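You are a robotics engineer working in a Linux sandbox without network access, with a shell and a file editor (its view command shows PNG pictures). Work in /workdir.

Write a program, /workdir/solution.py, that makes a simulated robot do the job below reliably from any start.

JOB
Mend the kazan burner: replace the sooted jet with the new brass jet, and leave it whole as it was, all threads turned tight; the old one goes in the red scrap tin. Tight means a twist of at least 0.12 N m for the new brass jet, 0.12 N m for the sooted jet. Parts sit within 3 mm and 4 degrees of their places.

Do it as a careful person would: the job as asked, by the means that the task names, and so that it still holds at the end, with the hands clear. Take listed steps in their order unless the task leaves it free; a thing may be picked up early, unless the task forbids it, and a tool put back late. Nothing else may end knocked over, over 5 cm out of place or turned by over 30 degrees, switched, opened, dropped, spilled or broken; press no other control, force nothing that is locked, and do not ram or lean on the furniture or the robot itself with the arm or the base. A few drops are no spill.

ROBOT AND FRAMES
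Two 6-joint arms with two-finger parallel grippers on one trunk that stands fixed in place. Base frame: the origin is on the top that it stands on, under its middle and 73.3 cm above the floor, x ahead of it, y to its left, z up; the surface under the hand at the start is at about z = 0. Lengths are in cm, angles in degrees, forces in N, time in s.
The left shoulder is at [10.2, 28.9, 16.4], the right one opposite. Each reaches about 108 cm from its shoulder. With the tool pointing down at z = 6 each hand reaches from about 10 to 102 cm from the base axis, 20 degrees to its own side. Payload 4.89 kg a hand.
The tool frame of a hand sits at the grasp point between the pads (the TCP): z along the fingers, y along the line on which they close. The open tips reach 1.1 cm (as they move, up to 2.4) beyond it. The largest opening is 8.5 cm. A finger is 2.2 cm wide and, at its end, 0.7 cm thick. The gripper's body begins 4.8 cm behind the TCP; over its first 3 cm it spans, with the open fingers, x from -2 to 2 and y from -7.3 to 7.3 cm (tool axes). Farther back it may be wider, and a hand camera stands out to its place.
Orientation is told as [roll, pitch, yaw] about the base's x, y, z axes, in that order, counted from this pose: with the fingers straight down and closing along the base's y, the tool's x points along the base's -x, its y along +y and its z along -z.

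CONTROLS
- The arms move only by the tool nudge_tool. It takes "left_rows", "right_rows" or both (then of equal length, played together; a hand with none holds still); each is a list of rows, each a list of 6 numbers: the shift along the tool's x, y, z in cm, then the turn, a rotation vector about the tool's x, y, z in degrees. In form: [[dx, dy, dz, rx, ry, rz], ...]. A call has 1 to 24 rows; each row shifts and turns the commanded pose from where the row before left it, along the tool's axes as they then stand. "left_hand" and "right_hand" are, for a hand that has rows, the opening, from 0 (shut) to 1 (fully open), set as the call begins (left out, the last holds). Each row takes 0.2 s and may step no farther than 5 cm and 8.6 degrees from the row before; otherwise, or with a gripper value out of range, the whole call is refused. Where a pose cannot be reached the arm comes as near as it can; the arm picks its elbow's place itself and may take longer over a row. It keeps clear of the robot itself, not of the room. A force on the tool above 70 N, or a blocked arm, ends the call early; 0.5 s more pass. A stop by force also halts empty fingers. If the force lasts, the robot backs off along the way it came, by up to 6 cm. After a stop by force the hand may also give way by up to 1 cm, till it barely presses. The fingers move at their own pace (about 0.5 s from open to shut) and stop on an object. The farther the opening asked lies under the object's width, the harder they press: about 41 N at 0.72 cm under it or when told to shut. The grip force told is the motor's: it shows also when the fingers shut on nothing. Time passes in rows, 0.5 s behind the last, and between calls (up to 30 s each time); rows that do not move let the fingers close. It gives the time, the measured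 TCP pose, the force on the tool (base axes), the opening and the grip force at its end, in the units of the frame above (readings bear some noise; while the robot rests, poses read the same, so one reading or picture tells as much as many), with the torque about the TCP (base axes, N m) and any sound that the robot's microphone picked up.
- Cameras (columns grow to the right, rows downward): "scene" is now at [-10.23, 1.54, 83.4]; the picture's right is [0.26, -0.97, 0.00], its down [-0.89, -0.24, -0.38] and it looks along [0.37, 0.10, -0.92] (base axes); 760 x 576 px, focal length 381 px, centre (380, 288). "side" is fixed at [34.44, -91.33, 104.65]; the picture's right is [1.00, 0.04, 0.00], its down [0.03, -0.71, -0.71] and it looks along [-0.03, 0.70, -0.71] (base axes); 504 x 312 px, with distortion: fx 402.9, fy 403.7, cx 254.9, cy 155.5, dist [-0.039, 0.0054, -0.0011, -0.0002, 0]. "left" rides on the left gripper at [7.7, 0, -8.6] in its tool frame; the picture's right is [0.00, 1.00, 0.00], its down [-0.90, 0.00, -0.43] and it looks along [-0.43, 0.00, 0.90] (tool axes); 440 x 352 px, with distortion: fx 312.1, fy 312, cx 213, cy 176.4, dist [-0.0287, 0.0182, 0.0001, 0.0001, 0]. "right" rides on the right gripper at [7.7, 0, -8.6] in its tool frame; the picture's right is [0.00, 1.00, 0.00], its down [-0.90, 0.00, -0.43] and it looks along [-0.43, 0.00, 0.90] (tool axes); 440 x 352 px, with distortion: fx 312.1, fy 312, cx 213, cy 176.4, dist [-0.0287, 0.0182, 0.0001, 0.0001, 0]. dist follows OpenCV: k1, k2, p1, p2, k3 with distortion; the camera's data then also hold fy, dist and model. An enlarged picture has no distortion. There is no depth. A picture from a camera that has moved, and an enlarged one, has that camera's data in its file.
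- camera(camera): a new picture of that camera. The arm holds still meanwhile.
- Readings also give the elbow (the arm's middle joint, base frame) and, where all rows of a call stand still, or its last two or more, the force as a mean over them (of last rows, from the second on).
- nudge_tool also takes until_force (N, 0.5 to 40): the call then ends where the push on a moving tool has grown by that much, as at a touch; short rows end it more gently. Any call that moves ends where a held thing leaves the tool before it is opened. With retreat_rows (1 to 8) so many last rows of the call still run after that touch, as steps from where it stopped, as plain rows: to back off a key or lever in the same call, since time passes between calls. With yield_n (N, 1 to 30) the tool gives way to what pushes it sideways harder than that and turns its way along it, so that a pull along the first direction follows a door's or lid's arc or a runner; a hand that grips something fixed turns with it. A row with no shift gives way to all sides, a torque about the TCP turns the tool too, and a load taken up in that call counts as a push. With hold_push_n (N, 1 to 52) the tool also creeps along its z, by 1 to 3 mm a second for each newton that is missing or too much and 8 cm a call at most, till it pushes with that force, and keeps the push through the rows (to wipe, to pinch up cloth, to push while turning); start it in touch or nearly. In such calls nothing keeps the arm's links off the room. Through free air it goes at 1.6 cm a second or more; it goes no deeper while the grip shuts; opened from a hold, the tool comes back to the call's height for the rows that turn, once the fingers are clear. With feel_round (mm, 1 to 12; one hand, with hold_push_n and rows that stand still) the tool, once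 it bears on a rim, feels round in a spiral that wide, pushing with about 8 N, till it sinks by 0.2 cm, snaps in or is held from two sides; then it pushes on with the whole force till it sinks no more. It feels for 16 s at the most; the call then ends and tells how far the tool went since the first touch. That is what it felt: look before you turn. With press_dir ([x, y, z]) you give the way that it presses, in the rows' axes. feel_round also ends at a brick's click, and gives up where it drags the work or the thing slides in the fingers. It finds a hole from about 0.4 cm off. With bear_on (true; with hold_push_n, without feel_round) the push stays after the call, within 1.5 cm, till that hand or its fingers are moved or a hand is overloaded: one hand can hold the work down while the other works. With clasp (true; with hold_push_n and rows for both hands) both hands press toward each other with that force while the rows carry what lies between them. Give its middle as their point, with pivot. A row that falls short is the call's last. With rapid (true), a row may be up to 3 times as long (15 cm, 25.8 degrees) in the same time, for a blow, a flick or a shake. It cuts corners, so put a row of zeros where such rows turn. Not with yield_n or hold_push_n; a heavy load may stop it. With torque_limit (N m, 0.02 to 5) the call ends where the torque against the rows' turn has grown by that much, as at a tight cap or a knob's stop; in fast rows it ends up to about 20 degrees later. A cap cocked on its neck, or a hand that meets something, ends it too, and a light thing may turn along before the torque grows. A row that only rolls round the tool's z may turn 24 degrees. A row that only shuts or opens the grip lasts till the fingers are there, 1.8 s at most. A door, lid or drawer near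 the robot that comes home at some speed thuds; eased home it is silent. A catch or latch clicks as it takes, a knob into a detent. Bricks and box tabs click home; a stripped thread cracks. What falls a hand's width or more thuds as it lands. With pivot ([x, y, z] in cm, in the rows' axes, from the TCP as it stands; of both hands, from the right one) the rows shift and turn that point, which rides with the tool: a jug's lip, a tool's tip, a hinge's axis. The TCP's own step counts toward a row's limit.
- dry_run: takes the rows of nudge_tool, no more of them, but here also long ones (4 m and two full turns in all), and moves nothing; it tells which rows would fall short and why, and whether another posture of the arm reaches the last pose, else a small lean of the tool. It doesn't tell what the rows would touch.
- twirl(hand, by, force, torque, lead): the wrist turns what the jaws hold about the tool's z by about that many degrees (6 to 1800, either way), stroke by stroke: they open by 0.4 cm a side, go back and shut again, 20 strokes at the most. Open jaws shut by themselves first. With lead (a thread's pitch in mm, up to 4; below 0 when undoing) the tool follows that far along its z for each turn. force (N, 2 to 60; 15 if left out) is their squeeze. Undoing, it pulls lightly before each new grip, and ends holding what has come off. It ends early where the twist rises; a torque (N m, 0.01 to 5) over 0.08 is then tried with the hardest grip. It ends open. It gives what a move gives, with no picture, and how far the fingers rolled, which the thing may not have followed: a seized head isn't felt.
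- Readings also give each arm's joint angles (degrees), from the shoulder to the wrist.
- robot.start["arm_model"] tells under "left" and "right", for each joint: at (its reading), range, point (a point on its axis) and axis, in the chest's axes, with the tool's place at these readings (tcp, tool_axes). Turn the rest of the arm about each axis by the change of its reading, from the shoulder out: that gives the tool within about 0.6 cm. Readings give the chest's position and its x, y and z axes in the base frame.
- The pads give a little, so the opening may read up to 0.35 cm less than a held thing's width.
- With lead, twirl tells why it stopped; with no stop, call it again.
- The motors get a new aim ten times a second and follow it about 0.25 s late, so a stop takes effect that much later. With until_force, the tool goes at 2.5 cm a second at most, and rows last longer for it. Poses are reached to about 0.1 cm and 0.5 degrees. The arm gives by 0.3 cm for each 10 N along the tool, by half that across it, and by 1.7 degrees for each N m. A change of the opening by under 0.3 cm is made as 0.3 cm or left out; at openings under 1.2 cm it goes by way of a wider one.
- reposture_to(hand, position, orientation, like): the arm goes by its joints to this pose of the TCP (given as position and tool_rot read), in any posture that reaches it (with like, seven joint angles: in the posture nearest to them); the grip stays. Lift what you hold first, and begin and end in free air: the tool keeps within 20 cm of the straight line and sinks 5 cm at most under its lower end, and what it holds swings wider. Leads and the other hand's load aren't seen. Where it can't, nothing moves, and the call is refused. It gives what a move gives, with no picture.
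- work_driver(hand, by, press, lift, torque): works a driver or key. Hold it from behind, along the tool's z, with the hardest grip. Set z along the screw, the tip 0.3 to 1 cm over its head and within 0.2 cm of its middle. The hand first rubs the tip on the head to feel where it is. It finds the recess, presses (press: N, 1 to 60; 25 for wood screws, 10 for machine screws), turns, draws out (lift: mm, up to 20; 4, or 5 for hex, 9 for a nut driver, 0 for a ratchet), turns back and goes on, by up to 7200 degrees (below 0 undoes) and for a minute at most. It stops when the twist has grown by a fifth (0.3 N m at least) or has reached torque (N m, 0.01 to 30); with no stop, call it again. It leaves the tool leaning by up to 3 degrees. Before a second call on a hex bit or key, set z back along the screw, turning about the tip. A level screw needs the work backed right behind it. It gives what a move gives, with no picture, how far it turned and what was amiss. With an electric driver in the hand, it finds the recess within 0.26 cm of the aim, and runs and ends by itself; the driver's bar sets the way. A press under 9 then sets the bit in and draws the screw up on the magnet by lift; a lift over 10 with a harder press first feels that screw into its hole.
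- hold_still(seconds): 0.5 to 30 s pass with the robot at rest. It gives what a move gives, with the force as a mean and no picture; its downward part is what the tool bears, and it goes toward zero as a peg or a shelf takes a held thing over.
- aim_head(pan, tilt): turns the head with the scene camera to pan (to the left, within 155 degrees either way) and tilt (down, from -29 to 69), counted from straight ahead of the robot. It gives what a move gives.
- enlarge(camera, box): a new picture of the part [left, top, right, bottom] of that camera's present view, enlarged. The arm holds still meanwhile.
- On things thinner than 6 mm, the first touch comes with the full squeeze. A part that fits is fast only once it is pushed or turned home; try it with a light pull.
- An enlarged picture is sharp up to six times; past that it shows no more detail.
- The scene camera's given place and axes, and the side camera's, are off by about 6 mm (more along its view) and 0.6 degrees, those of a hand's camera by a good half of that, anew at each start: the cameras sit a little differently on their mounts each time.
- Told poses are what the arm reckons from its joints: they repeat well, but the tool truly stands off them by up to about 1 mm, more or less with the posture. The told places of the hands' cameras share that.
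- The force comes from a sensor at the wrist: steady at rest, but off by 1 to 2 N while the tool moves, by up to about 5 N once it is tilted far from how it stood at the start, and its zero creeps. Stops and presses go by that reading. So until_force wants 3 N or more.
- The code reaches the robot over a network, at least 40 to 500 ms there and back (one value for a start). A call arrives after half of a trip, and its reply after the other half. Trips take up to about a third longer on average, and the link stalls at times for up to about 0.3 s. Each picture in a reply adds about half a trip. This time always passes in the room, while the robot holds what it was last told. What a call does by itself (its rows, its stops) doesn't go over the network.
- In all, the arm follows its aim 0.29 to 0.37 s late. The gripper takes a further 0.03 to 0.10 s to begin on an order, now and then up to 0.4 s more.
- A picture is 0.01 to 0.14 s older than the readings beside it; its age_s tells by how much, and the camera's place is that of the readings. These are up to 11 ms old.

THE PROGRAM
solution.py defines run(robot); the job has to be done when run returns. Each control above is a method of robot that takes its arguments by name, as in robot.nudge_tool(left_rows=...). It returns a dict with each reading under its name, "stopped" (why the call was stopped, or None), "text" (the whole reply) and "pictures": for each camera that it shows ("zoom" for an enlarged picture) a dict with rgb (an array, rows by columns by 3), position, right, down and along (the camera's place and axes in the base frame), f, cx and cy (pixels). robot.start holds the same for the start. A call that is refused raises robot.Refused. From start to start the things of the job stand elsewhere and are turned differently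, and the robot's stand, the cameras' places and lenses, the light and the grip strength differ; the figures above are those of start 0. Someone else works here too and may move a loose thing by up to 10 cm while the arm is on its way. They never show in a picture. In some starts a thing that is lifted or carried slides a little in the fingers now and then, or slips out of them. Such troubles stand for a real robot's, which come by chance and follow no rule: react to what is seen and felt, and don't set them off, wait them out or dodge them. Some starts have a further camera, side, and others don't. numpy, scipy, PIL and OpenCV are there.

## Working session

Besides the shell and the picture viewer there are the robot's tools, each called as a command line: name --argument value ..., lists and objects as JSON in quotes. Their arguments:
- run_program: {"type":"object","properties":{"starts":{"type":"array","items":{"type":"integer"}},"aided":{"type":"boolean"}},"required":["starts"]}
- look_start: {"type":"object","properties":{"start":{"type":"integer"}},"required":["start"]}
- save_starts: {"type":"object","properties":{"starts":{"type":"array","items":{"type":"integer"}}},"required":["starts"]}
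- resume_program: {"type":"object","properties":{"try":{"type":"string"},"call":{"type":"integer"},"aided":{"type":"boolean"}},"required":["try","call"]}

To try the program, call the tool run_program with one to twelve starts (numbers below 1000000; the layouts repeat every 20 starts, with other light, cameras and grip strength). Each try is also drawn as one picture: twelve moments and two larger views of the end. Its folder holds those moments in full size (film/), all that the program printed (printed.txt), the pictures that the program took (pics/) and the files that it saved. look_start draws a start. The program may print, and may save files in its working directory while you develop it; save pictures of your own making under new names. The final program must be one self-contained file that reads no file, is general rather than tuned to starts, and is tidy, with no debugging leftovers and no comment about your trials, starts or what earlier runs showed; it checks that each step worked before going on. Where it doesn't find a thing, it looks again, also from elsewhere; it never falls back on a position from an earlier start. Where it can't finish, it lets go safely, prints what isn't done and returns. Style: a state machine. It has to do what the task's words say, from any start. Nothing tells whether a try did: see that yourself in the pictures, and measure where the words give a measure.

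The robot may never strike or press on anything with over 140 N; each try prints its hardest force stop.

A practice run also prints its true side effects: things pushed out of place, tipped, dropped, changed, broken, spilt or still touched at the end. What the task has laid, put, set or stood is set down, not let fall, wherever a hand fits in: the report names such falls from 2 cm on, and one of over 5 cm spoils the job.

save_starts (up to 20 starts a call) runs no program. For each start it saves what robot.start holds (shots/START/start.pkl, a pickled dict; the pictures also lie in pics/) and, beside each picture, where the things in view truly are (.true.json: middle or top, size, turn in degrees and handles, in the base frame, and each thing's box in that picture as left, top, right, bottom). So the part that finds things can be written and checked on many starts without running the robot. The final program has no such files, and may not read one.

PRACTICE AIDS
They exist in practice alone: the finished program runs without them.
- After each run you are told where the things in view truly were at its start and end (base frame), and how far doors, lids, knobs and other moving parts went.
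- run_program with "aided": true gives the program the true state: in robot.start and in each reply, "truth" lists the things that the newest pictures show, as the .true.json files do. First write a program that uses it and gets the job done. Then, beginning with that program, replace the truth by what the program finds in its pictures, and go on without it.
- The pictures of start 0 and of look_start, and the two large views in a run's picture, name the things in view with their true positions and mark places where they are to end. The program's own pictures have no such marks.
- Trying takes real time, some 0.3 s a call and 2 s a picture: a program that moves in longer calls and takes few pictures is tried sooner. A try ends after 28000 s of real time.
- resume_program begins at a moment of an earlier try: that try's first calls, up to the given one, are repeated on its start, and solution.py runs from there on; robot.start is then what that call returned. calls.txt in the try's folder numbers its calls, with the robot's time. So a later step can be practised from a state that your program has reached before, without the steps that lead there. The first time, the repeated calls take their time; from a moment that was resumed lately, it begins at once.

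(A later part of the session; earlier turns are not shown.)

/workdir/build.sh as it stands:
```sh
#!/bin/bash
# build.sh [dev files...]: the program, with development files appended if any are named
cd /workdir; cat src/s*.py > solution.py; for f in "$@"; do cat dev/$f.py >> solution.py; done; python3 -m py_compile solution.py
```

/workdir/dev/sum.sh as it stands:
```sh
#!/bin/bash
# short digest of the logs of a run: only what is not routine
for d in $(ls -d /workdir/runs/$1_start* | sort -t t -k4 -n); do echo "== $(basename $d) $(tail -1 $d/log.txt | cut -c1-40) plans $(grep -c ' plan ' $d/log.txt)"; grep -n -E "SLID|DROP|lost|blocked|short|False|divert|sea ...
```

run_program --starts '[110,111,114,115,116,117,118,119,120,121,122,123]' --aided true

```text
start 110: the program ran to its end; ended at 1207 s after 560 calls; force stops 0; side effects: none; picture: runs/055_start110/film.png
truly, at the start (base frame, cm): burner head middle [32.0, 10.0, 6.9], turned -90.0 degrees; brass flame ring middle [32.0, 10.0, 10.9], turned -90.0 degrees; flame cap middle [32.0, 10.0, 11.8], turned -90.0 degrees; kazan support ring middle [32.0, 10.0, 13.5], turned -90.0 degrees; new brass jet middle [25.1, -1.7, 1.2], turned 84.0 degrees; gorelka scrap top [28.4, -13.1, 0.4], turned -7.0 degrees; leaflet middle [57.0, -22.3, 13.3], turned -86.0 degrees; red scrap tin middle [28.4, -13.1, 1.3], turned -7.0 degrees
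truly, at the end (base frame, cm): burner head middle [32.1, 10.0, 6.9], turned -92.0 degrees; brass flame ring middle [32.0, 10.0, 10.9], turned -90.0 degrees; flame cap middle [32.0, 9.9, 11.8], turned -89.0 degrees; kazan support ring middle [32.1, 10.0, 13.5], turned 90.0 degrees; new brass jet middle [32.0, 10.0, 6.1], turned -108.0 degrees; sooted jet middle [28.4, -13.0, 1.9], turned 179.0 degrees; gorelka scrap top [28.4, -13.1, 0.4], turned -7.0 degrees; red scrap tin middle [28.4, -13.1, 1.3], turned -7.0 degrees; leaflet middle [57.0, -22.3, 13.3], turned -86.0 degrees
The burner is whole again with the new jet tight, and the old jet is in the tin.

start 111: the program ran to its end; ended at 1047 s after 480 calls; force stops 0; side effects: none; picture: runs/055_start111/film.png
truly, at the start (base frame, cm): burner head middle [32.0, 10.0, 6.9], turned -90.0 degrees; flame cap middle [32.0, 10.0, 11.8], turned -90.0 degrees; kazan support ring middle [32.0, 10.0, 13.5], turned -90.0 degrees; new brass jet middle [13.0, 5.3, 1.2], turned 107.0 degrees; sooted jet middle [32.0, 10.0, 6.1], turned -90.0 degrees; gorelka scrap top [13.7, -10.9, 0.4], turned 93.0 degrees; leaflet middle [54.5, -13.0, 13.3], turned -90.0 degrees
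truly, at the end (base frame, cm): burner head middle [32.0, 10.0, 6.9], turned -92.0 degrees; flame cap middle [32.1, 9.9, 11.8], turned -91.0 degrees; kazan support ring middle [31.9, 10.0, 13.5], turned -90.0 degrees; new brass jet middle [32.0, 10.0, 6.1], turned -105.0 degrees; sooted jet middle [13.6, -11.0, 1.9], turned 102.0 degrees; gorelka scrap top [13.7, -10.9, 0.4], turned 93.0 degrees; red scrap tin middle [13.7, -10.9, 1.3], turned 93.0 degrees
The burner is whole again with the new jet tight, and the old jet is in the tin.

start 114: the program ran to its end; ended at 1041 s after 509 calls; force stops 0; side effects: none; picture: runs/055_start114/film.png
truly, at the start (base frame, cm): burner head middle [32.0, 10.0, 6.9], turned -90.0 degrees; brass flame ring middle [32.0, 10.0, 10.9], turned -90.0 degrees; flame cap middle [32.0, 10.0, 11.8], turned -90.0 degrees; kazan support ring middle [32.0, 10.0, 13.5], turned -90.0 degrees; new brass jet middle [25.2, -11.3, 1.2], turned 130.0 degrees; sooted jet middle [32.0, 10.0, 6.1], turned -90.0 degrees; gorelka scrap top [12.9, -4.0, 0.4], turned 88.0 degrees; leaflet middle [57.8, -6.3, 13.3], turned -90.0 degrees
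truly, at the end (base frame, cm): burner head middle [32.0, 10.1, 6.9], turned -92.0 degrees; brass flame ring middle [32.0, 10.0, 10.9], turned -89.0 degrees; flame cap middle [32.0, 10.1, 11.8], turned -88.0 degrees; kazan support ring middle [32.0, 10.0, 13.5], turned -90.0 degrees; new brass jet middle [32.0, 10.0, 6.1], turned -81.0 degrees; sooted jet middle [12.9, -3.9, 1.9], turned -151.0 degrees; gorelka scrap top [12.9, -4.0, 0.4], turned 88.0 degrees; red scrap tin middle [12.9, -4.0, 1.3], turned 88.0 degrees
The burner is whole again with the new jet tight, and the old jet is in the tin.

start 115: the program ran to its end; ended at 1049 s after 454 calls; force stops 0; side effects: none; picture: runs/055_start115/film.png
truly, at the start (base frame, cm): burner head middle [32.0, 10.0, 6.9], turned -90.0 degrees; brass flame ring middle [32.0, 10.0, 10.9], turned -90.0 degrees; flame cap middle [32.0, 10.0, 11.8], turned -90.0 degrees; kazan support ring middle [32.0, 10.0, 13.5], turned -90.0 degrees; new brass jet middle [32.0, -8.8, 1.2], turned -95.0 degrees; gorelka scrap top [14.1, -8.9, 0.4], turned -26.0 degrees; leaflet middle [52.8, -5.9, 13.3], turned -90.0 degrees
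truly, at the end (base frame, cm): burner head middle [32.1, 10.0, 6.9], turned -91.0 degrees; brass flame ring middle [32.0, 9.9, 10.9], turned -88.0 degrees; flame cap middle [32.0, 10.0, 11.8], turned -90.0 degrees; kazan support ring middle [32.0, 10.1, 13.5], turned -180.0 degrees; new brass jet middle [32.0, 10.0, 6.1], turned 143.0 degrees; sooted jet middle [14.2, -8.9, 1.9], turned -1.0 degrees; gorelka scrap top [14.1, -8.9, 0.4], turned -26.0 degrees; red scrap tin middle [14.1, -8.9, 1.3], turned -26.0 degrees
The burner is whole again with the new jet tight, and the old jet is in the tin.

start 116: the program ran to its end; ended at 1183 s after 563 calls; force stops 0; side effects: none; picture: runs/055_start116/film.png
truly, at the start (base frame, cm): burner head middle [32.0, 10.0, 6.9], turned -90.0 degrees; brass flame ring middle [32.0, 10.0, 10.9], turned -90.0 degrees; flame cap middle [32.0, 10.0, 11.8], turned -90.0 degrees; kazan support ring middle [32.0, 10.0, 13.5], turned -90.0 degrees; new brass jet middle [14.8, -2.3, 1.2], turned -162.0 degrees; gorelka scrap top [25.3, -6.7, 0.4], turned -35.0 degrees; leaflet middle [57.3, -15.0, 13.3], turned -96.0 degrees
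truly, at the end (base frame, cm): burner head middle [32.1, 10.0, 6.9], turned -92.0 degrees; brass flame ring middle [32.0, 10.0, 10.9], turned -90.0 degrees; flame cap middle [32.0, 9.8, 11.8], turned -90.0 degrees; kazan support ring middle [32.0, 9.9, 13.5], turned -90.0 degrees; new brass jet middle [32.0, 10.0, 6.1], turned -107.0 degrees; sooted jet middle [25.3, -6.6, 1.9], turned -145.0 degrees; gorelka scrap top [25.3, -6.7, 0.4], turned -35.0 degrees; red scrap tin middle [25.3, -6.7, 1.3], turned -35.0 degrees; leaflet middle [57.3, -15.0, 13.3], turned -96.0 degrees
The burner is whole again with the new jet tight, and the old jet is in the tin.

start 117: the program ran to its end; ended at 1152 s after 524 calls; force stops 0; side effects: none; picture: runs/055_start117/film.png
truly, at the start (base frame, cm): burner head middle [37.0, 15.0, 6.9], turned -90.0 degrees; brass flame ring middle [37.0, 15.0, 10.9], turned -90.0 degrees; flame cap middle [37.0, 15.0, 11.8], turned -90.0 degrees; kazan support ring middle [37.0, 15.0, 13.5], turned -90.0 degrees; new brass jet middle [19.1, -2.4, 1.2], turned 170.0 degrees; gorelka scrap top [25.5, -12.0, 0.4], turned 76.0 degrees; leaflet middle [64.3, -7.3, 13.3], turned -86.0 degrees
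truly, at the end (base frame, cm): burner head middle [37.0, 14.9, 6.9], turned -89.0 degrees; brass flame ring middle [37.0, 14.9, 10.9], turned -88.0 degrees; flame cap middle [37.1, 14.9, 11.8], turned 177.0 degrees; kazan support ring middle [37.1, 14.9, 13.5], turned -90.0 degrees; new brass jet middle [37.0, 15.0, 6.1], turned -62.0 degrees; sooted jet middle [25.5, -12.1, 1.9], turned -74.0 degrees; gorelka scrap top [25.5, -12.0, 0.4], turned 76.0 degrees; red scrap tin middle [25.5, -12.0, 1.3], turned 76.0 degrees
The burner is whole again with the new jet tight, and the old jet is in the tin.

start 118: the program ran to its end; ended at 1095 s after 509 calls; force stops 0; side effects: none; picture: runs/055_start118/film.png
truly, at the start (base frame, cm): burner head middle [37.0, 15.0, 6.9], turned -90.0 degrees; brass flame ring middle [37.0, 15.0, 10.9], turned -90.0 degrees; flame cap middle [37.0, 15.0, 11.8], turned -90.0 degrees; kazan support ring middle [37.0, 15.0, 13.5], turned -90.0 degrees; new brass jet middle [19.5, -10.4, 1.2], turned 177.0 degrees; gorelka scrap top [34.0, -4.0, 0.4], turned -86.0 degrees; leaflet middle [61.0, -0.6, 13.3], turned -99.0 degrees; red scrap tin middle [34.0, -4.0, 1.3], turned -86.0 degrees
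truly, at the end (base frame, cm): burner head middle [37.0, 15.0, 6.9], turned -88.0 degrees; brass flame ring middle [37.1, 15.0, 10.9], turned -93.0 degrees; flame cap middle [37.0, 15.0, 11.8], turned -93.0 degrees; kazan support ring middle [37.0, 15.0, 13.5], turned -90.0 degrees; sooted jet middle [34.0, -4.0, 1.9], turned -51.0 degrees; gorelka scrap top [34.0, -4.0, 0.4], turned -86.0 degrees; red scrap tin middle [34.0, -4.0, 1.3], turned -86.0 degrees; leaflet middle [61.0, -0.6, 13.3], turned -99.0 degrees
The burner is whole again with the new jet tight, and the old jet is in the tin.

start 119: the program ran to its end; ended at 1334 s after 574 calls; force stops 0; side effects: none; picture: runs/055_start119/film.png
truly, at the start (base frame, cm): burner head middle [32.0, 10.0, 6.9], turned -90.0 degrees; brass flame ring middle [32.0, 10.0, 10.9], turned -90.0 degrees; flame cap middle [32.0, 10.0, 11.8], turned -90.0 degrees; kazan support ring middle [32.0, 10.0, 13.5], turned -90.0 degrees; new brass jet middle [41.7, -8.4, 1.2], turned -108.0 degrees; gorelka scrap top [12.4, -9.5, 0.4], turned 99.0 degrees; leaflet middle [60.8, -6.9, 13.3], turned -91.0 degrees
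truly, at the end (base frame, cm): burner head middle [32.0, 10.1, 6.9], turned -89.0 degrees; brass flame ring middle [32.0, 10.0, 10.9], turned -90.0 degrees; flame cap middle [31.9, 9.9, 11.8], turned -90.0 degrees; kazan support ring middle [32.0, 9.9, 13.5], turned -90.0 degrees; new brass jet middle [32.0, 10.0, 6.1], turned -21.0 degrees; sooted jet middle [12.4, -9.5, 1.9], turned -142.0 degrees; gorelka scrap top [12.4, -9.5, 0.4], turned 99.0 degrees; red scrap tin middle [12.4, -9.5, 1.3], turned 99.0 degrees
The burner is whole again with the new jet tight, and the old jet is in the tin.

start 120: the program ran to its end; ended at 1118 s after 490 calls; force stops 0; side effects: none; picture: runs/055_start120/film.png
truly, at the start (base frame, cm): burner head middle [37.0, 15.0, 6.9], turned -90.0 degrees; brass flame ring middle [37.0, 15.0, 10.9], turned -90.0 degrees; flame cap middle [37.0, 15.0, 11.8], turned -90.0 degrees; kazan support ring middle [37.0, 15.0, 13.5], turned -90.0 degrees; new brass jet middle [20.9, -0.3, 1.2], turned 26.0 degrees; gorelka scrap top [28.2, -11.5, 0.4], turned 38.0 degrees; leaflet middle [52.6, -19.3, 13.3], turned -105.0 degrees; red scrap tin middle [28.2, -11.5, 1.3], turned 38.0 degrees
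truly, at the end (base frame, cm): burner head middle [36.9, 15.0, 6.9], turned -91.0 degrees; brass flame ring middle [37.0, 15.0, 10.9], turned -88.0 degrees; flame cap middle [37.0, 14.9, 11.8], turned -90.0 degrees; kazan support ring middle [36.9, 15.0, 13.5], turned -90.0 degrees; new brass jet middle [37.0, 15.0, 6.1], turned 136.0 degrees; sooted jet middle [28.2, -11.4, 1.9], turned 11.0 degrees; gorelka scrap top [28.2, -11.5, 0.4], turned 38.0 degrees; red scrap tin middle [28.2, -11.5, 1.3], turned 38.0 degrees; leaflet middle [52.6, -19.3, 13.3], turned -105.0 degrees
The burner is whole again with the new jet tight, and the old jet is in the tin.

start 121: the program ran to its end; ended at 1064 s after 533 calls; force stops 0; side effects: none; picture: runs/055_start121/film.png
truly, at the start (base frame, cm): burner head middle [37.0, 15.0, 6.9], turned -90.0 degrees; brass flame ring middle [37.0, 15.0, 10.9], turned -90.0 degrees; flame cap middle [37.0, 15.0, 11.8], turned -90.0 degrees; kazan support ring middle [37.0, 15.0, 13.5], turned -90.0 degrees; new brass jet middle [25.0, 0.0, 1.2], turned -105.0 degrees; gorelka scrap top [29.0, -15.0, 0.4], turned -90.0 degrees; leaflet middle [60.0, -19.1, 13.3], turned -84.0 degrees; red scrap tin middle [29.0, -15.0, 1.3], turned -90.0 degrees
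truly, at the end (base frame, cm): burner head middle [37.1, 15.0, 6.9], turned -91.0 degrees; brass flame ring middle [37.0, 15.0, 10.9], turned -91.0 degrees; flame cap middle [37.0, 15.1, 11.8], turned -91.0 degrees; kazan support ring middle [37.1, 15.0, 13.5], turned -90.0 degrees; new brass jet middle [37.0, 15.0, 6.1], turned -105.0 degrees; sooted jet middle [28.9, -15.0, 1.9], turned -79.0 degrees; gorelka scrap top [29.0, -15.0, 0.4], turned -90.0 degrees; red scrap tin middle [29.0, -15.0, 1.3], turned -90.0 degrees; leaflet middle [60.0, -19.1, 13.3], turned -84.0 degrees
The burner is whole again with the new jet tight, and the old jet is in the tin.

start 122: the program ran to its end; ended at 1201 s after 549 calls; force stops 0; side effects: none; picture: runs/055_start122/film.png
truly, at the start (base frame, cm): burner head middle [37.0, 15.0, 6.9], turned -90.0 degrees; brass flame ring middle [37.0, 15.0, 10.9], turned -90.0 degrees; flame cap middle [37.0, 15.0, 11.8], turned -90.0 degrees; kazan support ring middle [37.0, 15.0, 13.5], turned -90.0 degrees; new brass jet middle [27.5, -3.8, 1.2], turned 153.0 degrees; gorelka scrap top [29.0, -15.0, 0.4], turned -90.0 degrees; leaflet middle [65.1, 1.1, 13.3], turned -93.0 degrees; red scrap tin middle [29.0, -15.0, 1.3], turned -90.0 degrees
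truly, at the end (base frame, cm): burner head middle [37.0, 15.1, 6.9], turned -93.0 degrees; brass flame ring middle [37.0, 15.0, 10.9], turned -86.0 degrees; flame cap middle [37.1, 14.8, 11.8], turned -90.0 degrees; kazan support ring middle [37.0, 14.9, 13.5], turned -90.0 degrees; new brass jet middle [37.0, 15.0, 6.1], turned -59.0 degrees; sooted jet middle [29.0, -15.1, 1.9], turned -94.0 degrees; gorelka scrap top [29.0, -15.0, 0.4], turned -90.0 degrees; red scrap tin middle [29.0, -15.0, 1.3], turned -90.0 degrees
The burner is whole again with the new jet tight, and the old jet is in the tin.

start 123: the program ran to its end; ended at 1205 s after 513 calls; force stops 0; side effects: none; picture: runs/055_start123/film.png
truly, at the start (base frame, cm): burner head middle [37.0, 5.0, 6.9], turned -90.0 degrees; brass flame ring middle [37.0, 5.0, 10.9], turned -90.0 degrees; flame cap middle [37.0, 5.0, 11.8], turned -90.0 degrees; kazan support ring middle [37.0, 5.0, 13.5], turned -90.0 degrees; new brass jet middle [24.5, -27.3, 1.2], turned -119.0 degrees; sooted jet middle [37.0, 5.0, 6.1], turned -90.0 degrees; gorelka scrap top [20.4, -3.8, 0.4], turned 74.0 degrees; leaflet middle [62.7, -10.7, 13.3], turned -99.0 degrees
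truly, at the end (base frame, cm): burner head middle [37.0, 4.9, 6.9], turned -180.0 degrees; brass flame ring middle [37.0, 5.0, 10.9], turned -90.0 degrees; flame cap middle [36.9, 4.9, 11.8], turned -90.0 degrees; kazan support ring middle [37.0, 4.9, 13.5], turned -90.0 degrees; new brass jet middle [37.0, 5.0, 6.1], turned 76.0 degrees; sooted jet middle [20.4, -3.8, 1.9], turned -111.0 degrees; gorelka scrap top [20.4, -3.8, 0.4], turned 74.0 degrees; red scrap tin middle [20.4, -3.8, 1.3], turned 74.0 degrees
The burner is whole again with the new jet tight, and the old jet is in the tin.
```

```bash
cd /workdir; dev/sum.sh 055 120 10; grep -h "ports v" runs/055_*/log.txt | awk '{d=$6-$8; d=((d+45+720)%90)-45; printf "%.0f ", d}'; echo; grep -h "  base" runs/055_*/log.txt | awk '{printf "%s ", $6}'; echo; grep -c twirl runs/055_*/log.txt | tr '\n' ' '; echo; grep -h "stop twisted" runs/055_*/log.txt | cut -c1-170 | tail -4
```

```text
== 055_start110  1207 finish                     its sea plans 14
67: stop lost (42.86 38.03 6.61) l0.5 s-1 w 0.0 F [0.1 0.3 0.9] Tz 0.0 
72: 660 search new brass jet its seat cpu8.3 
125: stop lost (56.00 32.55 5.76) l0.3 s1 w 0.0 F [-1.3 -2.5 4.8] Tz 0.02 
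130: 1112 search support ring its seat cpu6.7 
== 055_start111  1047 finish                     its sea plans 12
9: unreachable (31.26 -25.28 2.67) l45.0 s-120 left hand would fall short: row 8 (row 8: the arm would meet the robot's 
10: unreachable (30.53 -24.00 2.67) l45.0 s-0 left hand would fall short: row 2 (row 2: the arm would meet the robot's b
11: unreachable (31.26 -25.28 2.67) l45.0 s-120 left hand would fall short: row 4, 9 (row 4: the arm would meet the robo
== 055_start114  1041 finish                     its sea plans 14
9: unreachable (29.26 -27.28 2.67) l45.0 s-120 left hand would fall short: row 8, 9 (row 8: the arm would meet the robot
11: unreachable (28.72 -25.26 2.67) l45.0 s-30 left hand would fall short: row 2, 3 (row 2: the arm would meet the robot
12: unreachable (28.53 -26.00 2.67) l45.0 s0 left hand would fall short: row 2, 3, 4 (row 2: the arm would meet the robo
== 055_start115  1049 finish                     its sea plans 11
18: stop lost (37.79 51.18 5.38) l0.4 s-0 w 0.0 F [ 0.4 -0.2 -0.7] Tz 0.0 
23: 242 search support ring the table cpu7.0 
== 055_start116  1183 finish                     its sea plans 14
9: unreachable (30.72 -25.26 2.67) l45.0 s-30 left hand would fall short: row 3, 4 (row 3: the arm would meet the robot'
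10: unreachable (30.53 -26.00 2.67) l45.0 s-0 left hand would fall short: row 3, 4 (row 3: the arm would meet the robot'
36: stop lost (33.86 8.66 16.89) l0.3 s0 w 0.0 F [-0.6 0.3 0.5] Tz 0.0 
41: 302 search flame cap the table cpu4.5 
62: stop lost (32.04 13.53 16.52) l0.1 s0 w 0.0 F [-0.4 -0.5 0.3] Tz 0.01 
67: 461 search burner head the table cpu8.7 
== 055_start117  1152 finish                     its sea plans 13
11: seen v15-16 new brass jet False None err true t90 y83.0 
14: 195 search new brass jet the table cpu9.1 
105: stop lost (56.64 31.25 4.39) l0.4 s15 w 0.0 F [-0.4 -0.1 0.1] Tz 0.01 
110: 990 search flame cap its seat cpu6.2 
== 055_start118  1095 finish                     its sea plans 13
46: stop lost (37.07 11.73 17.12) l0.2 s-0 w 0.0 F [-0.3 -0.3 0. ] Tz 0.0 
51: 397 search burner head the table cpu8.5 
== 055_start119  1334 finish                     its sea plans 14
11: stop lost (41.85 -9.28 4.60) l43.4 s-55 w 0.0 F [-1.3 -1. -0.8] Tz -0.04 
16: 188 search new brass jet the table cpu9.2 
19: unreachable (31.26 -25.28 2.67) l45.0 s-120 left hand would fall short: row 7 (row 7: the arm would meet the robot's
36: stop lost (40.24 13.40 18.51) l0.3 s0 w 0.0 F [-1. 0. -0.7] Tz -0.05 
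41: 364 search support ring the table cpu7.9 
== 055_start120  1118 finish                     its sea plans 12
== 055_start121  1064 finish                     its sea plans 14
== 055_start122  1201 finish                     its sea plans 14
32: stop lost (35.66 9.61 16.58) l0.2 s-15 w 0.0 F [ 0. 1. -0.5] Tz 0.0 
37: 303 search flame ring the table cpu4.9 
109: stop lost (38.85 -6.62 8.03) l0.4 s-14 w 0.0 F [ 0. 0. -0.5] Tz -0.01 
114: 947 search flame ring its seat cpu5.2 
== 055_start123  1205 finish                     its sea plans 13
86: stop lost (41.25 30.16 11.41) l1.3 s-2 w 1.52 F [-1. 0.9 18.1] Tz 0.01 
91: 878 search burner head its seat cpu7.7 
2 1 2 0 2 1 1 0 2 1 -2 -0 -1 0 -1 0 1 0 -0 -0 2 -0 -0 0 -2 -0 1 
y-90 y-90 y-90 y-90 y-90 y-90 y-90 y-90 y-90 y-90 y-90 y-90 
runs/055_start110/log.txt:4 runs/055_start111/log.txt:4 runs/055_start114/log.txt:4 runs/055_start115/log.txt:4 runs/055_start116/log.txt:4 runs/055_start117/log.txt:4 runs/055_start118/log.txt:4 runs/055_start119/log.txt:4 runs/055_start120/log.txt:4 runs/055_start121/log.txt:4 runs/055_start122/log.txt:4 runs/055_start123/log.txt:4 
        stop twisted (37.02 14.98 7.58) l0.3 s-116 w 2.32 F [-0.5  0.4 -0.2] Tz -0.1 stopped in row 4 (left hand): the torque grew by the amount 
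        stop twisted (37.08 15.00 7.50) l0.3 s-110 w 2.34 F [0.1 0.6 0.1] Tz -0.08 stopped in row 4 (left hand): the torque grew by the amount 
        stop twisted (37.07 15.03 7.55) l0.7 s-109 w 2.36 F [0.  0.1 0.3] Tz 0.03 stopped in row 3 (left hand): the torque grew by the amount 
        stop twisted (37.01 5.02 7.46) l0.3 s-116 w 2.33 F [-0.8  0.8 -0.1] Tz -0.07 stopped in row 3 (left hand): the torque grew by the amount 
```

```bash
cd /workdir; grep -B3 -A4 "stop twisted" runs/055_start122/log.txt | cut -c1-220; grep -h "stop twisted" runs/05[45]_*/log.txt | sed 's/.*Tz \([-0-9.]*\) stopped in row \([0-9]*\).*/\1@\2/' | tr '\n' ' '; echo; grep -h twirl runs/055_start122/log.txt | cut -c1-220; n=$(grep -n twirl runs/055_start122/calls.txt | tail -1); echo $n; grep -n "torque\|Tz" dev/e*.py dev/x_*.py | cut -c1-170 | head -20; cat dev/mkresume.py
```

```text
        seen v38-39 new brass jet True (37.09 15.05 4.77) t0.6 y5 ag 0.73 su 0.55 err (0.15 0.04 -0.20) true t0 y101.0 rival t174 su 0.52
  689 locate      new brass jet  its seat  cpu2.9  
        twirl {'by': 1500, 'lead': 1.25, 'force': 20, 'torque': 0.25} -> the twist at the wrist rose to the torque asked fo 477.0 (37.07 15.03 7.53) l0.7 s-109 3.63
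        stop twisted (37.07 15.03 7.55) l0.7 s-109 w 2.36 F [0.  0.1 0.3] Tz 0.03 stopped in row 3 (left hand): the torque grew by the amount 
  744 tighten     new brass jet  tighten   cpu0.2  
        seen v40-41 new brass jet True (37.05 14.93 4.55) t1.4 y-90 ag 0.74 su 0.59 err (0.04 -0.00 -0.00) true t0 y-59.0 rival t170 su 0.60
  752 locate      new brass jet  tighten   cpu3.0  
        seen v42-43 burner head True (44.17 42.16 0.04) t1.5 y-90 ag 0.76 su 0.67 err (-0.01 0.04 0.00) true t0 y-87.0 rival t66 su 0.29
-0.09@3 0.01@3 0.04@3 -0.08@4 0.06@3 -0.06@4 -0.14@3 0.03@3 -0.08@3 -0.07@4 0.03@2 0.06@3 0.03@3 -0.07@4 -0.1@4 -0.08@3 -0.1@4 -0.08@4 0.03@3 -0.07@3 
        twirl {'by': -1800, 'lead': -1.25, 'force': 30, 'torque': 0.6} ->  -850.0 (37.04 15.03 7.57) l0.5 s130 3.6
        twirl {'by': -1800, 'lead': -1.25, 'force': 30, 'torque': 0.3} -> it has come off its thread and is still held -721.0 (37.05 15.01 8.27) l0.5 s151 2.36
        twirl {'by': 500, 'lead': 1.25, 'force': 20, 'torque': 0.25} ->  500.0 (37.10 15.00 7.59) l0.7 s-31 3.53
        twirl {'by': 1500, 'lead': 1.25, 'force': 20, 'torque': 0.25} -> the twist at the wrist rose to the torque asked fo 477.0 (37.07 15.03 7.53) l0.7 s-109 3.63
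290:290 737.7 s twirl
dev/e10.py:12:        x.nudge([[0,0,0,0,0,15]]*4,hold_push_n=5,torque_limit=.15); x.show('turn'); tr(x,'soot')
dev/e10.py:16:        x.last=r=robot.twirl(hand='left',by=1500,lead=1.25,force=20,torque=0.25)
dev/e7.py:14:        x.last=r=robot.twirl(hand='left',by=-360,lead=-1.0,force=30,torque=0.6)
"""mkresume.py RUN VIEW 'python statements on job' : solution.py that takes up the job from the state saved with that view"""
import sys,pickle,zlib,base64,subprocess,numpy as np
run,n,code=sys.argv[1],int(sys.argv[2]),sys.argv[3]
d=pickle.load(open('/workdir/runs/%s/v%03d.pkl'%(run,n),'rb')); d={k:d[k] for k in('error','shift','table','base','poses')}
f=pickle.load(open('/workdir/runs/%s/free.pkl'%run,'rb')); d['free']={k:(np.minimum(v,20).astype('f2') if v.ndim>1 else v) for k,v in f.items()}
subprocess.run(['/workdir/build.sh','hook']+sys.argv[4:])
open('/workdir/solution.py','a').write('''
_STATE = %r
def _start(job):
    import zlib, base64
    d = pickle.loads(zlib.decompress(base64.b64decode(_STATE))); w = job.world; eye = job.scout.camera.eye
    eye.error, eye.shift, eye.table = d['error'], d['shift'], d['table']
    M = {m.name: m for m in (*STACK, NEW_JET, OLD_JET, TIN)}
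    w.base = Pose(*d['base']); w.poses = {M[k]: Pose(*p) for k, p in d['poses'].items()}
    w.free = FreeSpace.__new__(FreeSpace); vars(w.free).update({k: v.astype(float) for k, v in d['free'].items()})
    for m in M.values(): job.last_seen[m] = w.base
    job.arm.rise(8)
    %s
    return job.choose
Job.make_room = _start
_run = run
def run(robot):
    robot.start['pictures'] = {s: robot.camera(camera=s)['pictures'][s] for s in ('left', 'right')}
    _run(robot)
'''%(base64.b64encode(zlib.compress(pickle.dumps(d))).decode(),code))
```

```bash
cd /workdir; sed -n 288,296p runs/055_start122/calls.txt; cat > solution.py <<'E'
def run(robot):
    still=[[0]*6]*3
    r=robot.nudge_tool(left_rows=still); print('open',r['left_torque'][2],r['left_grip_width'])
    r=robot.nudge_tool(left_rows=still,left_hand=0); print('shut',r['left_torque'][2],r['left_grip_width'])
    out=[]
    for k in range(22):
        r=robot.nudge_tool(left_rows=[[0,0,0,0,0,-0.25 if k<12 else -2.0]]+still[:2])
        out.append('%.2f:%.2f'%(r['left_tool_rot'][2],r['left_torque'][2]))
    print(' '.join(out))
E
```

```text
288 698.5 s nudge_tool
289 700.7 s nudge_tool
290 737.7 s twirl
291 739.1 s nudge_tool
292 740.3 s nudge_tool
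293 741.7 s nudge_tool
294 743.5 s nudge_tool
295 743.9 s dry_run
296 746.3 s nudge_tool
```

resume_program --try "055_start122" --call 292 --aided true

```text
start 122: the program ran to its end; ended at 774 s after 24 calls; force stops 0; side effects: gorelka jet is still touched; picture: runs/056_start122/film.png
truly, at the start (base frame, cm): burner head middle [37.0, 15.0, 6.9], turned -90.0 degrees; brass flame ring middle [37.0, 15.0, 10.9], turned -90.0 degrees; flame cap middle [37.0, 15.0, 11.8], turned -90.0 degrees; kazan support ring middle [37.0, 15.0, 13.5], turned -90.0 degrees; new brass jet middle [27.5, -3.8, 1.2], turned 153.0 degrees; gorelka scrap top [29.0, -15.0, 0.4], turned -90.0 degrees; leaflet middle [65.1, 1.1, 13.3], turned -93.0 degrees; red scrap tin middle [29.0, -15.0, 1.3], turned -90.0 degrees
truly, at the end (base frame, cm): burner head middle [44.1, 42.0, 3.9], turned -87.0 degrees; brass flame ring middle [43.9, -6.1, 0.9], turned -84.0 degrees; flame cap middle [38.1, 63.9, 0.7], turned -89.0 degrees; kazan support ring middle [64.1, 57.9, 1.7], turned -90.0 degrees; new brass jet middle [37.0, 15.0, 6.1], turned -39.0 degrees; sooted jet middle [29.0, -15.1, 1.9], turned -94.0 degrees; gorelka scrap top [29.0, -15.0, 0.4], turned -90.0 degrees; leaflet middle [65.1, 1.1, 13.3], turned -93.0 degrees; red scrap tin middle [29.0, -15.0, 1.3], turned -90.0 degrees
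open 0.04 2.36
shut 0.04 2.36
-109.30:0.03 -109.10:-0.17 -109.00:-0.14 -108.70:-0.12 -108.40:-0.13 -108.20:-0.14 -107.90:-0.18 -107.70:-0.18 -107.50:-0.17 -107.30:-0.19 -107.10:-0.22 -107.00:-0.20 -104.70:-0.25 -102.70:-0.21 -100.80:-0.23 -98.80:-0.22 -96.70:-0.16 -94.70:-0.15 -92.60:-0.16 -90.80:-0.14 -88.50:-0.13 -86.40:-0.11
```

```bash
cd /workdir; ./build.sh; cp solution.py tmp/solution_055.py; cp -r src tmp/src_055; awk 'length>120' solution.py | wc -l; python3 -m pyflakes solution.py 2>&1 | head; ./build.sh hook
```

```text
0
python3.13: No module named pyflakes
```

run_program --starts '[124,125,126,127,128,129,130,131,132,133,134,136]' --aided true

```text
start 124: the program ran to its end; ended at 1031 s after 469 calls; force stops 0; side effects: none; picture: runs/057_start124/film.png
truly, at the start (base frame, cm): burner head middle [37.0, 5.0, 6.9], turned -90.0 degrees; brass flame ring middle [37.0, 5.0, 10.9], turned -90.0 degrees; flame cap middle [37.0, 5.0, 11.8], turned -90.0 degrees; kazan support ring middle [37.0, 5.0, 13.5], turned -90.0 degrees; new brass jet middle [39.5, -9.8, 1.2], turned 104.0 degrees; gorelka scrap top [20.4, -7.9, 0.4], turned -86.0 degrees; leaflet middle [63.5, -15.4, 13.3], turned -97.0 degrees
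truly, at the end (base frame, cm): burner head middle [36.9, 5.0, 6.9], turned -91.0 degrees; brass flame ring middle [37.0, 4.9, 10.9], turned -90.0 degrees; flame cap middle [37.0, 4.9, 11.8], turned -91.0 degrees; kazan support ring middle [36.9, 5.0, 13.5], turned -90.0 degrees; new brass jet middle [37.0, 5.0, 6.1], turned -125.0 degrees; sooted jet middle [20.5, -7.9, 1.9], turned -61.0 degrees; gorelka scrap top [20.4, -7.9, 0.4], turned -86.0 degrees; red scrap tin middle [20.4, -7.9, 1.3], turned -86.0 degrees
The burner is whole again with the new jet tight, and the old jet is in the tin.

start 125: the program ran to its end; ended at 1144 s after 477 calls; force stops 0; side effects: none; picture: runs/057_start125/film.png
truly, at the start (base frame, cm): burner head middle [37.0, 15.0, 6.9], turned -90.0 degrees; brass flame ring middle [37.0, 15.0, 10.9], turned -90.0 degrees; flame cap middle [37.0, 15.0, 11.8], turned -90.0 degrees; kazan support ring middle [37.0, 15.0, 13.5], turned -90.0 degrees; new brass jet middle [13.4, 4.7, 1.2], turned 82.0 degrees; gorelka scrap top [30.4, -10.1, 0.4], turned 175.0 degrees; leaflet middle [64.3, -15.6, 13.3], turned -85.0 degrees; red scrap tin middle [30.4, -10.1, 1.3], turned 175.0 degrees
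truly, at the end (base frame, cm): burner head middle [37.1, 15.0, 6.9], turned -90.0 degrees; brass flame ring middle [37.1, 15.0, 10.9], turned -89.0 degrees; flame cap middle [37.0, 15.0, 11.8], turned -88.0 degrees; kazan support ring middle [37.0, 14.9, 13.5], turned -90.0 degrees; new brass jet middle [37.0, 15.0, 6.1], turned -71.0 degrees; sooted jet middle [30.5, -10.2, 1.9], turned -54.0 degrees; gorelka scrap top [30.4, -10.1, 0.4], turned 175.0 degrees; red scrap tin middle [30.4, -10.1, 1.3], turned 175.0 degrees; leaflet middle [64.3, -15.6, 13.3], turned -85.0 degrees
The burner is whole again with the new jet tight, and the old jet is in the tin.

start 126: the program ran to its end; ended at 1196 s after 597 calls; force stops 0; side effects: none; picture: runs/057_start126/film.png
truly, at the start (base frame, cm): burner head middle [32.0, 10.0, 6.9], turned -90.0 degrees; brass flame ring middle [32.0, 10.0, 10.9], turned -90.0 degrees; flame cap middle [32.0, 10.0, 11.8], turned -90.0 degrees; kazan support ring middle [32.0, 10.0, 13.5], turned -90.0 degrees; new brass jet middle [30.3, -8.5, 1.2], turned 135.0 degrees; gorelka scrap top [16.0, -14.0, 0.4], turned -15.0 degrees; leaflet middle [59.1, -21.8, 13.3], turned -88.0 degrees
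truly, at the end (base frame, cm): burner head middle [32.0, 10.0, 6.9], turned -90.0 degrees; brass flame ring middle [32.1, 10.0, 10.9], turned -89.0 degrees; flame cap middle [32.1, 9.9, 11.8], turned -157.0 degrees; kazan support ring middle [32.0, 9.9, 13.5], turned -90.0 degrees; new brass jet middle [32.0, 10.0, 6.1], turned 127.0 degrees; sooted jet middle [15.9, -14.0, 1.9], turned -29.0 degrees; gorelka scrap top [16.0, -14.0, 0.4], turned -15.0 degrees; red scrap tin middle [16.0, -14.0, 1.3], turned -15.0 degrees
The burner is whole again with the new jet tight, and the old jet is in the tin.

start 127: the program ran to its end; ended at 1532 s after 559 calls; force stops 0; side effects: none; picture: runs/057_start127/film.png
truly, at the start (base frame, cm): burner head middle [32.0, 10.0, 6.9], turned -90.0 degrees; brass flame ring middle [32.0, 10.0, 10.9], turned -90.0 degrees; flame cap middle [32.0, 10.0, 11.8], turned -90.0 degrees; kazan support ring middle [32.0, 10.0, 13.5], turned -90.0 degrees; new brass jet middle [33.5, -21.9, 1.2], turned -52.0 degrees; gorelka scrap top [30.7, -10.4, 0.4], turned -97.0 degrees; leaflet middle [48.8, -22.5, 13.3], turned -87.0 degrees; red scrap tin middle [30.7, -10.4, 1.3], turned -97.0 degrees
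truly, at the end (base frame, cm): burner head middle [32.0, 9.9, 6.9], turned -92.0 degrees; brass flame ring middle [32.1, 9.9, 10.9], turned -87.0 degrees; flame cap middle [32.0, 9.9, 11.8], turned -90.0 degrees; kazan support ring middle [32.0, 10.0, 13.5], turned -90.0 degrees; new brass jet middle [32.0, 10.0, 6.1], turned 135.0 degrees; sooted jet middle [31.0, -10.5, 1.9], turned 132.0 degrees; gorelka scrap top [30.7, -10.4, 0.4], turned -97.0 degrees; red scrap tin middle [30.7, -10.4, 1.3], turned -97.0 degrees; leaflet middle [48.8, -22.5, 13.3], turned -87.0 degrees
The burner is whole again with the new jet tight, and the old jet is in the tin.

start 128: the program ran to its end; ended at 1020 s after 482 calls; force stops 0; side effects: none; picture: runs/057_start128/film.png
truly, at the start (base frame, cm): burner head middle [37.0, 15.0, 6.9], turned -90.0 degrees; brass flame ring middle [37.0, 15.0, 10.9], turned -90.0 degrees; flame cap middle [37.0, 15.0, 11.8], turned -90.0 degrees; kazan support ring middle [37.0, 15.0, 13.5], turned -90.0 degrees; new brass jet middle [23.5, 10.2, 1.2], turned -19.0 degrees; gorelka scrap top [29.0, -15.0, 0.4], turned -90.0 degrees; leaflet middle [65.4, -3.5, 13.3], turned -90.0 degrees; red scrap tin middle [29.0, -15.0, 1.3], turned -90.0 degrees
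truly, at the end (base frame, cm): burner head middle [37.0, 15.0, 6.9], turned -91.0 degrees; brass flame ring middle [36.9, 15.0, 10.9], turned -89.0 degrees; flame cap middle [37.0, 14.9, 11.8], turned -90.0 degrees; kazan support ring middle [37.0, 14.9, 13.5], turned -90.0 degrees; new brass jet middle [37.0, 15.0, 6.1], turned 113.0 degrees; sooted jet middle [29.1, -15.0, 1.9], turned -81.0 degrees; gorelka scrap top [29.0, -15.0, 0.4], turned -90.0 degrees; red scrap tin middle [29.0, -15.0, 1.3], turned -90.0 degrees
The burner is whole again with the new jet tight, and the old jet is in the tin.

start 129: the program ran to its end; ended at 1199 s after 531 calls; force stops 0; side effects: none; picture: runs/057_start129/film.png
truly, at the start (base frame, cm): burner head middle [32.0, 10.0, 6.9], turned -90.0 degrees; brass flame ring middle [32.0, 10.0, 10.9], turned -90.0 degrees; flame cap middle [32.0, 10.0, 11.8], turned -90.0 degrees; kazan support ring middle [32.0, 10.0, 13.5], turned -90.0 degrees; new brass jet middle [9.5, -3.7, 1.2], turned 35.0 degrees; gorelka scrap top [22.2, -9.8, 0.4], turned 55.0 degrees; leaflet middle [56.6, -15.7, 13.3], turned -86.0 degrees
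truly, at the end (base frame, cm): burner head middle [32.0, 10.0, 6.9], turned -90.0 degrees; brass flame ring middle [32.0, 9.9, 10.9], turned -88.0 degrees; flame cap middle [32.1, 9.8, 11.8], turned -90.0 degrees; kazan support ring middle [31.9, 10.0, 13.5], turned -90.0 degrees; new brass jet middle [32.0, 10.0, 6.1], turned -6.0 degrees; sooted jet middle [22.2, -9.7, 1.9], turned -89.0 degrees; gorelka scrap top [22.2, -9.8, 0.4], turned 55.0 degrees; red scrap tin middle [22.2, -9.8, 1.3], turned 55.0 degrees; leaflet middle [56.6, -15.7, 13.3], turned -86.0 degrees
The burner is whole again with the new jet tight, and the old jet is in the tin.

start 130: the program ran to its end; ended at 1159 s after 496 calls; force stops 0; side effects: none; picture: runs/057_start130/film.png
truly, at the start (base frame, cm): burner head middle [32.0, 10.0, 6.9], turned -90.0 degrees; brass flame ring middle [32.0, 10.0, 10.9], turned -90.0 degrees; flame cap middle [32.0, 10.0, 11.8], turned -90.0 degrees; kazan support ring middle [32.0, 10.0, 13.5], turned -90.0 degrees; new brass jet middle [25.1, -1.7, 1.2], turned 84.0 degrees; gorelka scrap top [28.4, -13.1, 0.4], turned -7.0 degrees; leaflet middle [57.0, -22.3, 13.3], turned -86.0 degrees; red scrap tin middle [28.4, -13.1, 1.3], turned -7.0 degrees
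truly, at the end (base frame, cm): burner head middle [32.0, 10.0, 6.9], turned -91.0 degrees; brass flame ring middle [32.1, 10.0, 10.9], turned -88.0 degrees; flame cap middle [32.0, 10.0, 11.8], turned -91.0 degrees; kazan support ring middle [32.0, 10.0, 13.5], turned -90.0 degrees; new brass jet middle [32.0, 10.0, 6.1], turned -138.0 degrees; sooted jet middle [28.5, -13.0, 1.9], turned 179.0 degrees; gorelka scrap top [28.4, -13.1, 0.4], turned -7.0 degrees; red scrap tin middle [28.4, -13.1, 1.3], turned -7.0 degrees; leaflet middle [57.0, -22.3, 13.3], turned -86.0 degrees
The burner is whole again with the new jet tight, and the old jet is in the tin.

start 131: the program ran to its end; ended at 1133 s after 475 calls; force stops 0; side effects: none; picture: runs/057_start131/film.png
truly, at the start (base frame, cm): burner head middle [32.0, 10.0, 6.9], turned -90.0 degrees; brass flame ring middle [32.0, 10.0, 10.9], turned -90.0 degrees; flame cap middle [32.0, 10.0, 11.8], turned -90.0 degrees; kazan support ring middle [32.0, 10.0, 13.5], turned -90.0 degrees; new brass jet middle [13.0, 5.3, 1.2], turned 107.0 degrees; gorelka scrap top [13.7, -10.9, 0.4], turned 93.0 degrees; leaflet middle [54.5, -13.0, 13.3], turned -90.0 degrees
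truly, at the end (base frame, cm): burner head middle [32.0, 10.0, 6.9], turned -91.0 degrees; brass flame ring middle [32.0, 10.0, 10.9], turned -91.0 degrees; flame cap middle [32.0, 9.9, 11.8], turned -91.0 degrees; kazan support ring middle [31.9, 9.9, 13.5], turned -90.0 degrees; new brass jet middle [32.0, 10.0, 6.1], turned -165.0 degrees; sooted jet middle [13.7, -10.8, 1.9], turned 120.0 degrees; gorelka scrap top [13.7, -10.9, 0.4], turned 93.0 degrees; red scrap tin middle [13.7, -10.9, 1.3], turned 93.0 degrees
The burner is whole again with the new jet tight, and the old jet is in the tin.

start 132: the program ran to its end; ended at 1157 s after 433 calls; force stops 0; side effects: none; picture: runs/057_start132/film.png
truly, at the start (base frame, cm): burner head middle [32.0, 10.0, 6.9], turned -90.0 degrees; brass flame ring middle [32.0, 10.0, 10.9], turned -90.0 degrees; flame cap middle [32.0, 10.0, 11.8], turned -90.0 degrees; kazan support ring middle [32.0, 10.0, 13.5], turned -90.0 degrees; new brass jet middle [14.1, -11.2, 1.2], turned -139.0 degrees; gorelka scrap top [27.8, -8.6, 0.4], turned 48.0 degrees; leaflet middle [55.9, -7.2, 13.3], turned -99.0 degrees; red scrap tin middle [27.8, -8.6, 1.3], turned 48.0 degrees
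truly, at the end (base frame, cm): burner head middle [31.9, 10.0, 6.9], turned -90.0 degrees; brass flame ring middle [32.0, 10.0, 10.9], turned -90.0 degrees; flame cap middle [32.0, 10.1, 11.8], turned -91.0 degrees; kazan support ring middle [31.9, 10.0, 13.5], turned -90.0 degrees; sooted jet middle [27.9, -8.6, 1.9], turned 1.0 degrees; gorelka scrap top [27.8, -8.6, 0.4], turned 48.0 degrees; red scrap tin middle [27.8, -8.6, 1.3], turned 48.0 degrees; leaflet middle [55.9, -7.2, 13.3], turned -99.0 degrees
The burner is whole again with the new jet tight, and the old jet is in the tin.

start 133: the program ran to its end; ended at 1099 s after 469 calls; force stops 0; side effects: none; picture: runs/057_start133/film.png
truly, at the start (base frame, cm): burner head middle [37.0, 15.0, 6.9], turned -90.0 degrees; brass flame ring middle [37.0, 15.0, 10.9], turned -90.0 degrees; flame cap middle [37.0, 15.0, 11.8], turned -90.0 degrees; kazan support ring middle [37.0, 15.0, 13.5], turned -90.0 degrees; new brass jet middle [16.4, -6.1, 1.2], turned 37.0 degrees; gorelka scrap top [29.0, -15.0, 0.4], turned -90.0 degrees; leaflet middle [64.6, -20.3, 13.3], turned -90.0 degrees; red scrap tin middle [29.0, -15.0, 1.3], turned -90.0 degrees
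truly, at the end (base frame, cm): burner head middle [37.0, 15.0, 6.9], turned -90.0 degrees; brass flame ring middle [37.0, 15.0, 10.9], turned -29.0 degrees; flame cap middle [36.9, 14.8, 11.8], turned -90.0 degrees; kazan support ring middle [36.9, 15.0, 13.5], turned -90.0 degrees; new brass jet middle [37.0, 15.0, 6.1], turned 160.0 degrees; sooted jet middle [29.1, -14.9, 1.9], turned 102.0 degrees; gorelka scrap top [29.0, -15.0, 0.4], turned -90.0 degrees; red scrap tin middle [29.0, -15.0, 1.3], turned -90.0 degrees; leaflet middle [64.6, -20.3, 13.3], turned -90.0 degrees
The burner is whole again with the new jet tight, and the old jet is in the tin.

start 134: the program ran to its end; ended at 1139 s after 507 calls; force stops 0; side effects: none; picture: runs/057_start134/film.png
truly, at the start (base frame, cm): burner head middle [32.0, 10.0, 6.9], turned -90.0 degrees; brass flame ring middle [32.0, 10.0, 10.9], turned -90.0 degrees; flame cap middle [32.0, 10.0, 11.8], turned -90.0 degrees; kazan support ring middle [32.0, 10.0, 13.5], turned -90.0 degrees; new brass jet middle [25.2, -11.4, 1.2], turned 130.0 degrees; gorelka scrap top [12.9, -4.0, 0.4], turned 88.0 degrees; leaflet middle [57.8, -6.3, 13.3], turned -90.0 degrees
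truly, at the end (base frame, cm): burner head middle [32.0, 10.1, 6.9], turned -91.0 degrees; brass flame ring middle [32.0, 10.0, 10.9], turned -91.0 degrees; flame cap middle [32.0, 9.9, 11.8], turned -91.0 degrees; kazan support ring middle [32.0, 10.0, 13.5], turned -90.0 degrees; new brass jet middle [32.0, 10.0, 6.1], turned -80.0 degrees; sooted jet middle [12.9, -4.0, 1.9], turned -89.0 degrees; gorelka scrap top [12.9, -4.0, 0.4], turned 88.0 degrees; red scrap tin middle [12.9, -4.0, 1.3], turned 88.0 degrees
The burner is whole again with the new jet tight, and the old jet is in the tin.

start 136: the program ran to its end; ended at 1189 s after 568 calls; force stops 0; side effects: none; picture: runs/057_start136/film.png
truly, at the start (base frame, cm): burner head middle [32.0, 10.0, 6.9], turned -90.0 degrees; brass flame ring middle [32.0, 10.0, 10.9], turned -90.0 degrees; flame cap middle [32.0, 10.0, 11.8], turned -90.0 degrees; kazan support ring middle [32.0, 10.0, 13.5], turned -90.0 degrees; new brass jet middle [14.7, -2.3, 1.2], turned -162.0 degrees; gorelka scrap top [25.3, -6.7, 0.4], turned -35.0 degrees; leaflet middle [57.3, -15.0, 13.3], turned -96.0 degrees; red scrap tin middle [25.3, -6.7, 1.3], turned -35.0 degrees
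truly, at the end (base frame, cm): burner head middle [32.0, 10.0, 6.9], turned -90.0 degrees; brass flame ring middle [32.0, 10.0, 10.9], turned 65.0 degrees; flame cap middle [32.0, 9.9, 11.8], turned -94.0 degrees; kazan support ring middle [31.9, 9.9, 13.5], turned 90.0 degrees; new brass jet middle [32.0, 10.0, 6.1], turned -101.0 degrees; sooted jet middle [25.3, -6.6, 1.9], turned -36.0 degrees; gorelka scrap top [25.3, -6.7, 0.4], turned -35.0 degrees; red scrap tin middle [25.3, -6.7, 1.3], turned -35.0 degrees; leaflet middle [57.3, -15.0, 13.3], turned -96.0 degrees
The burner is whole again with the new jet tight, and the old jet is in the tin.
```

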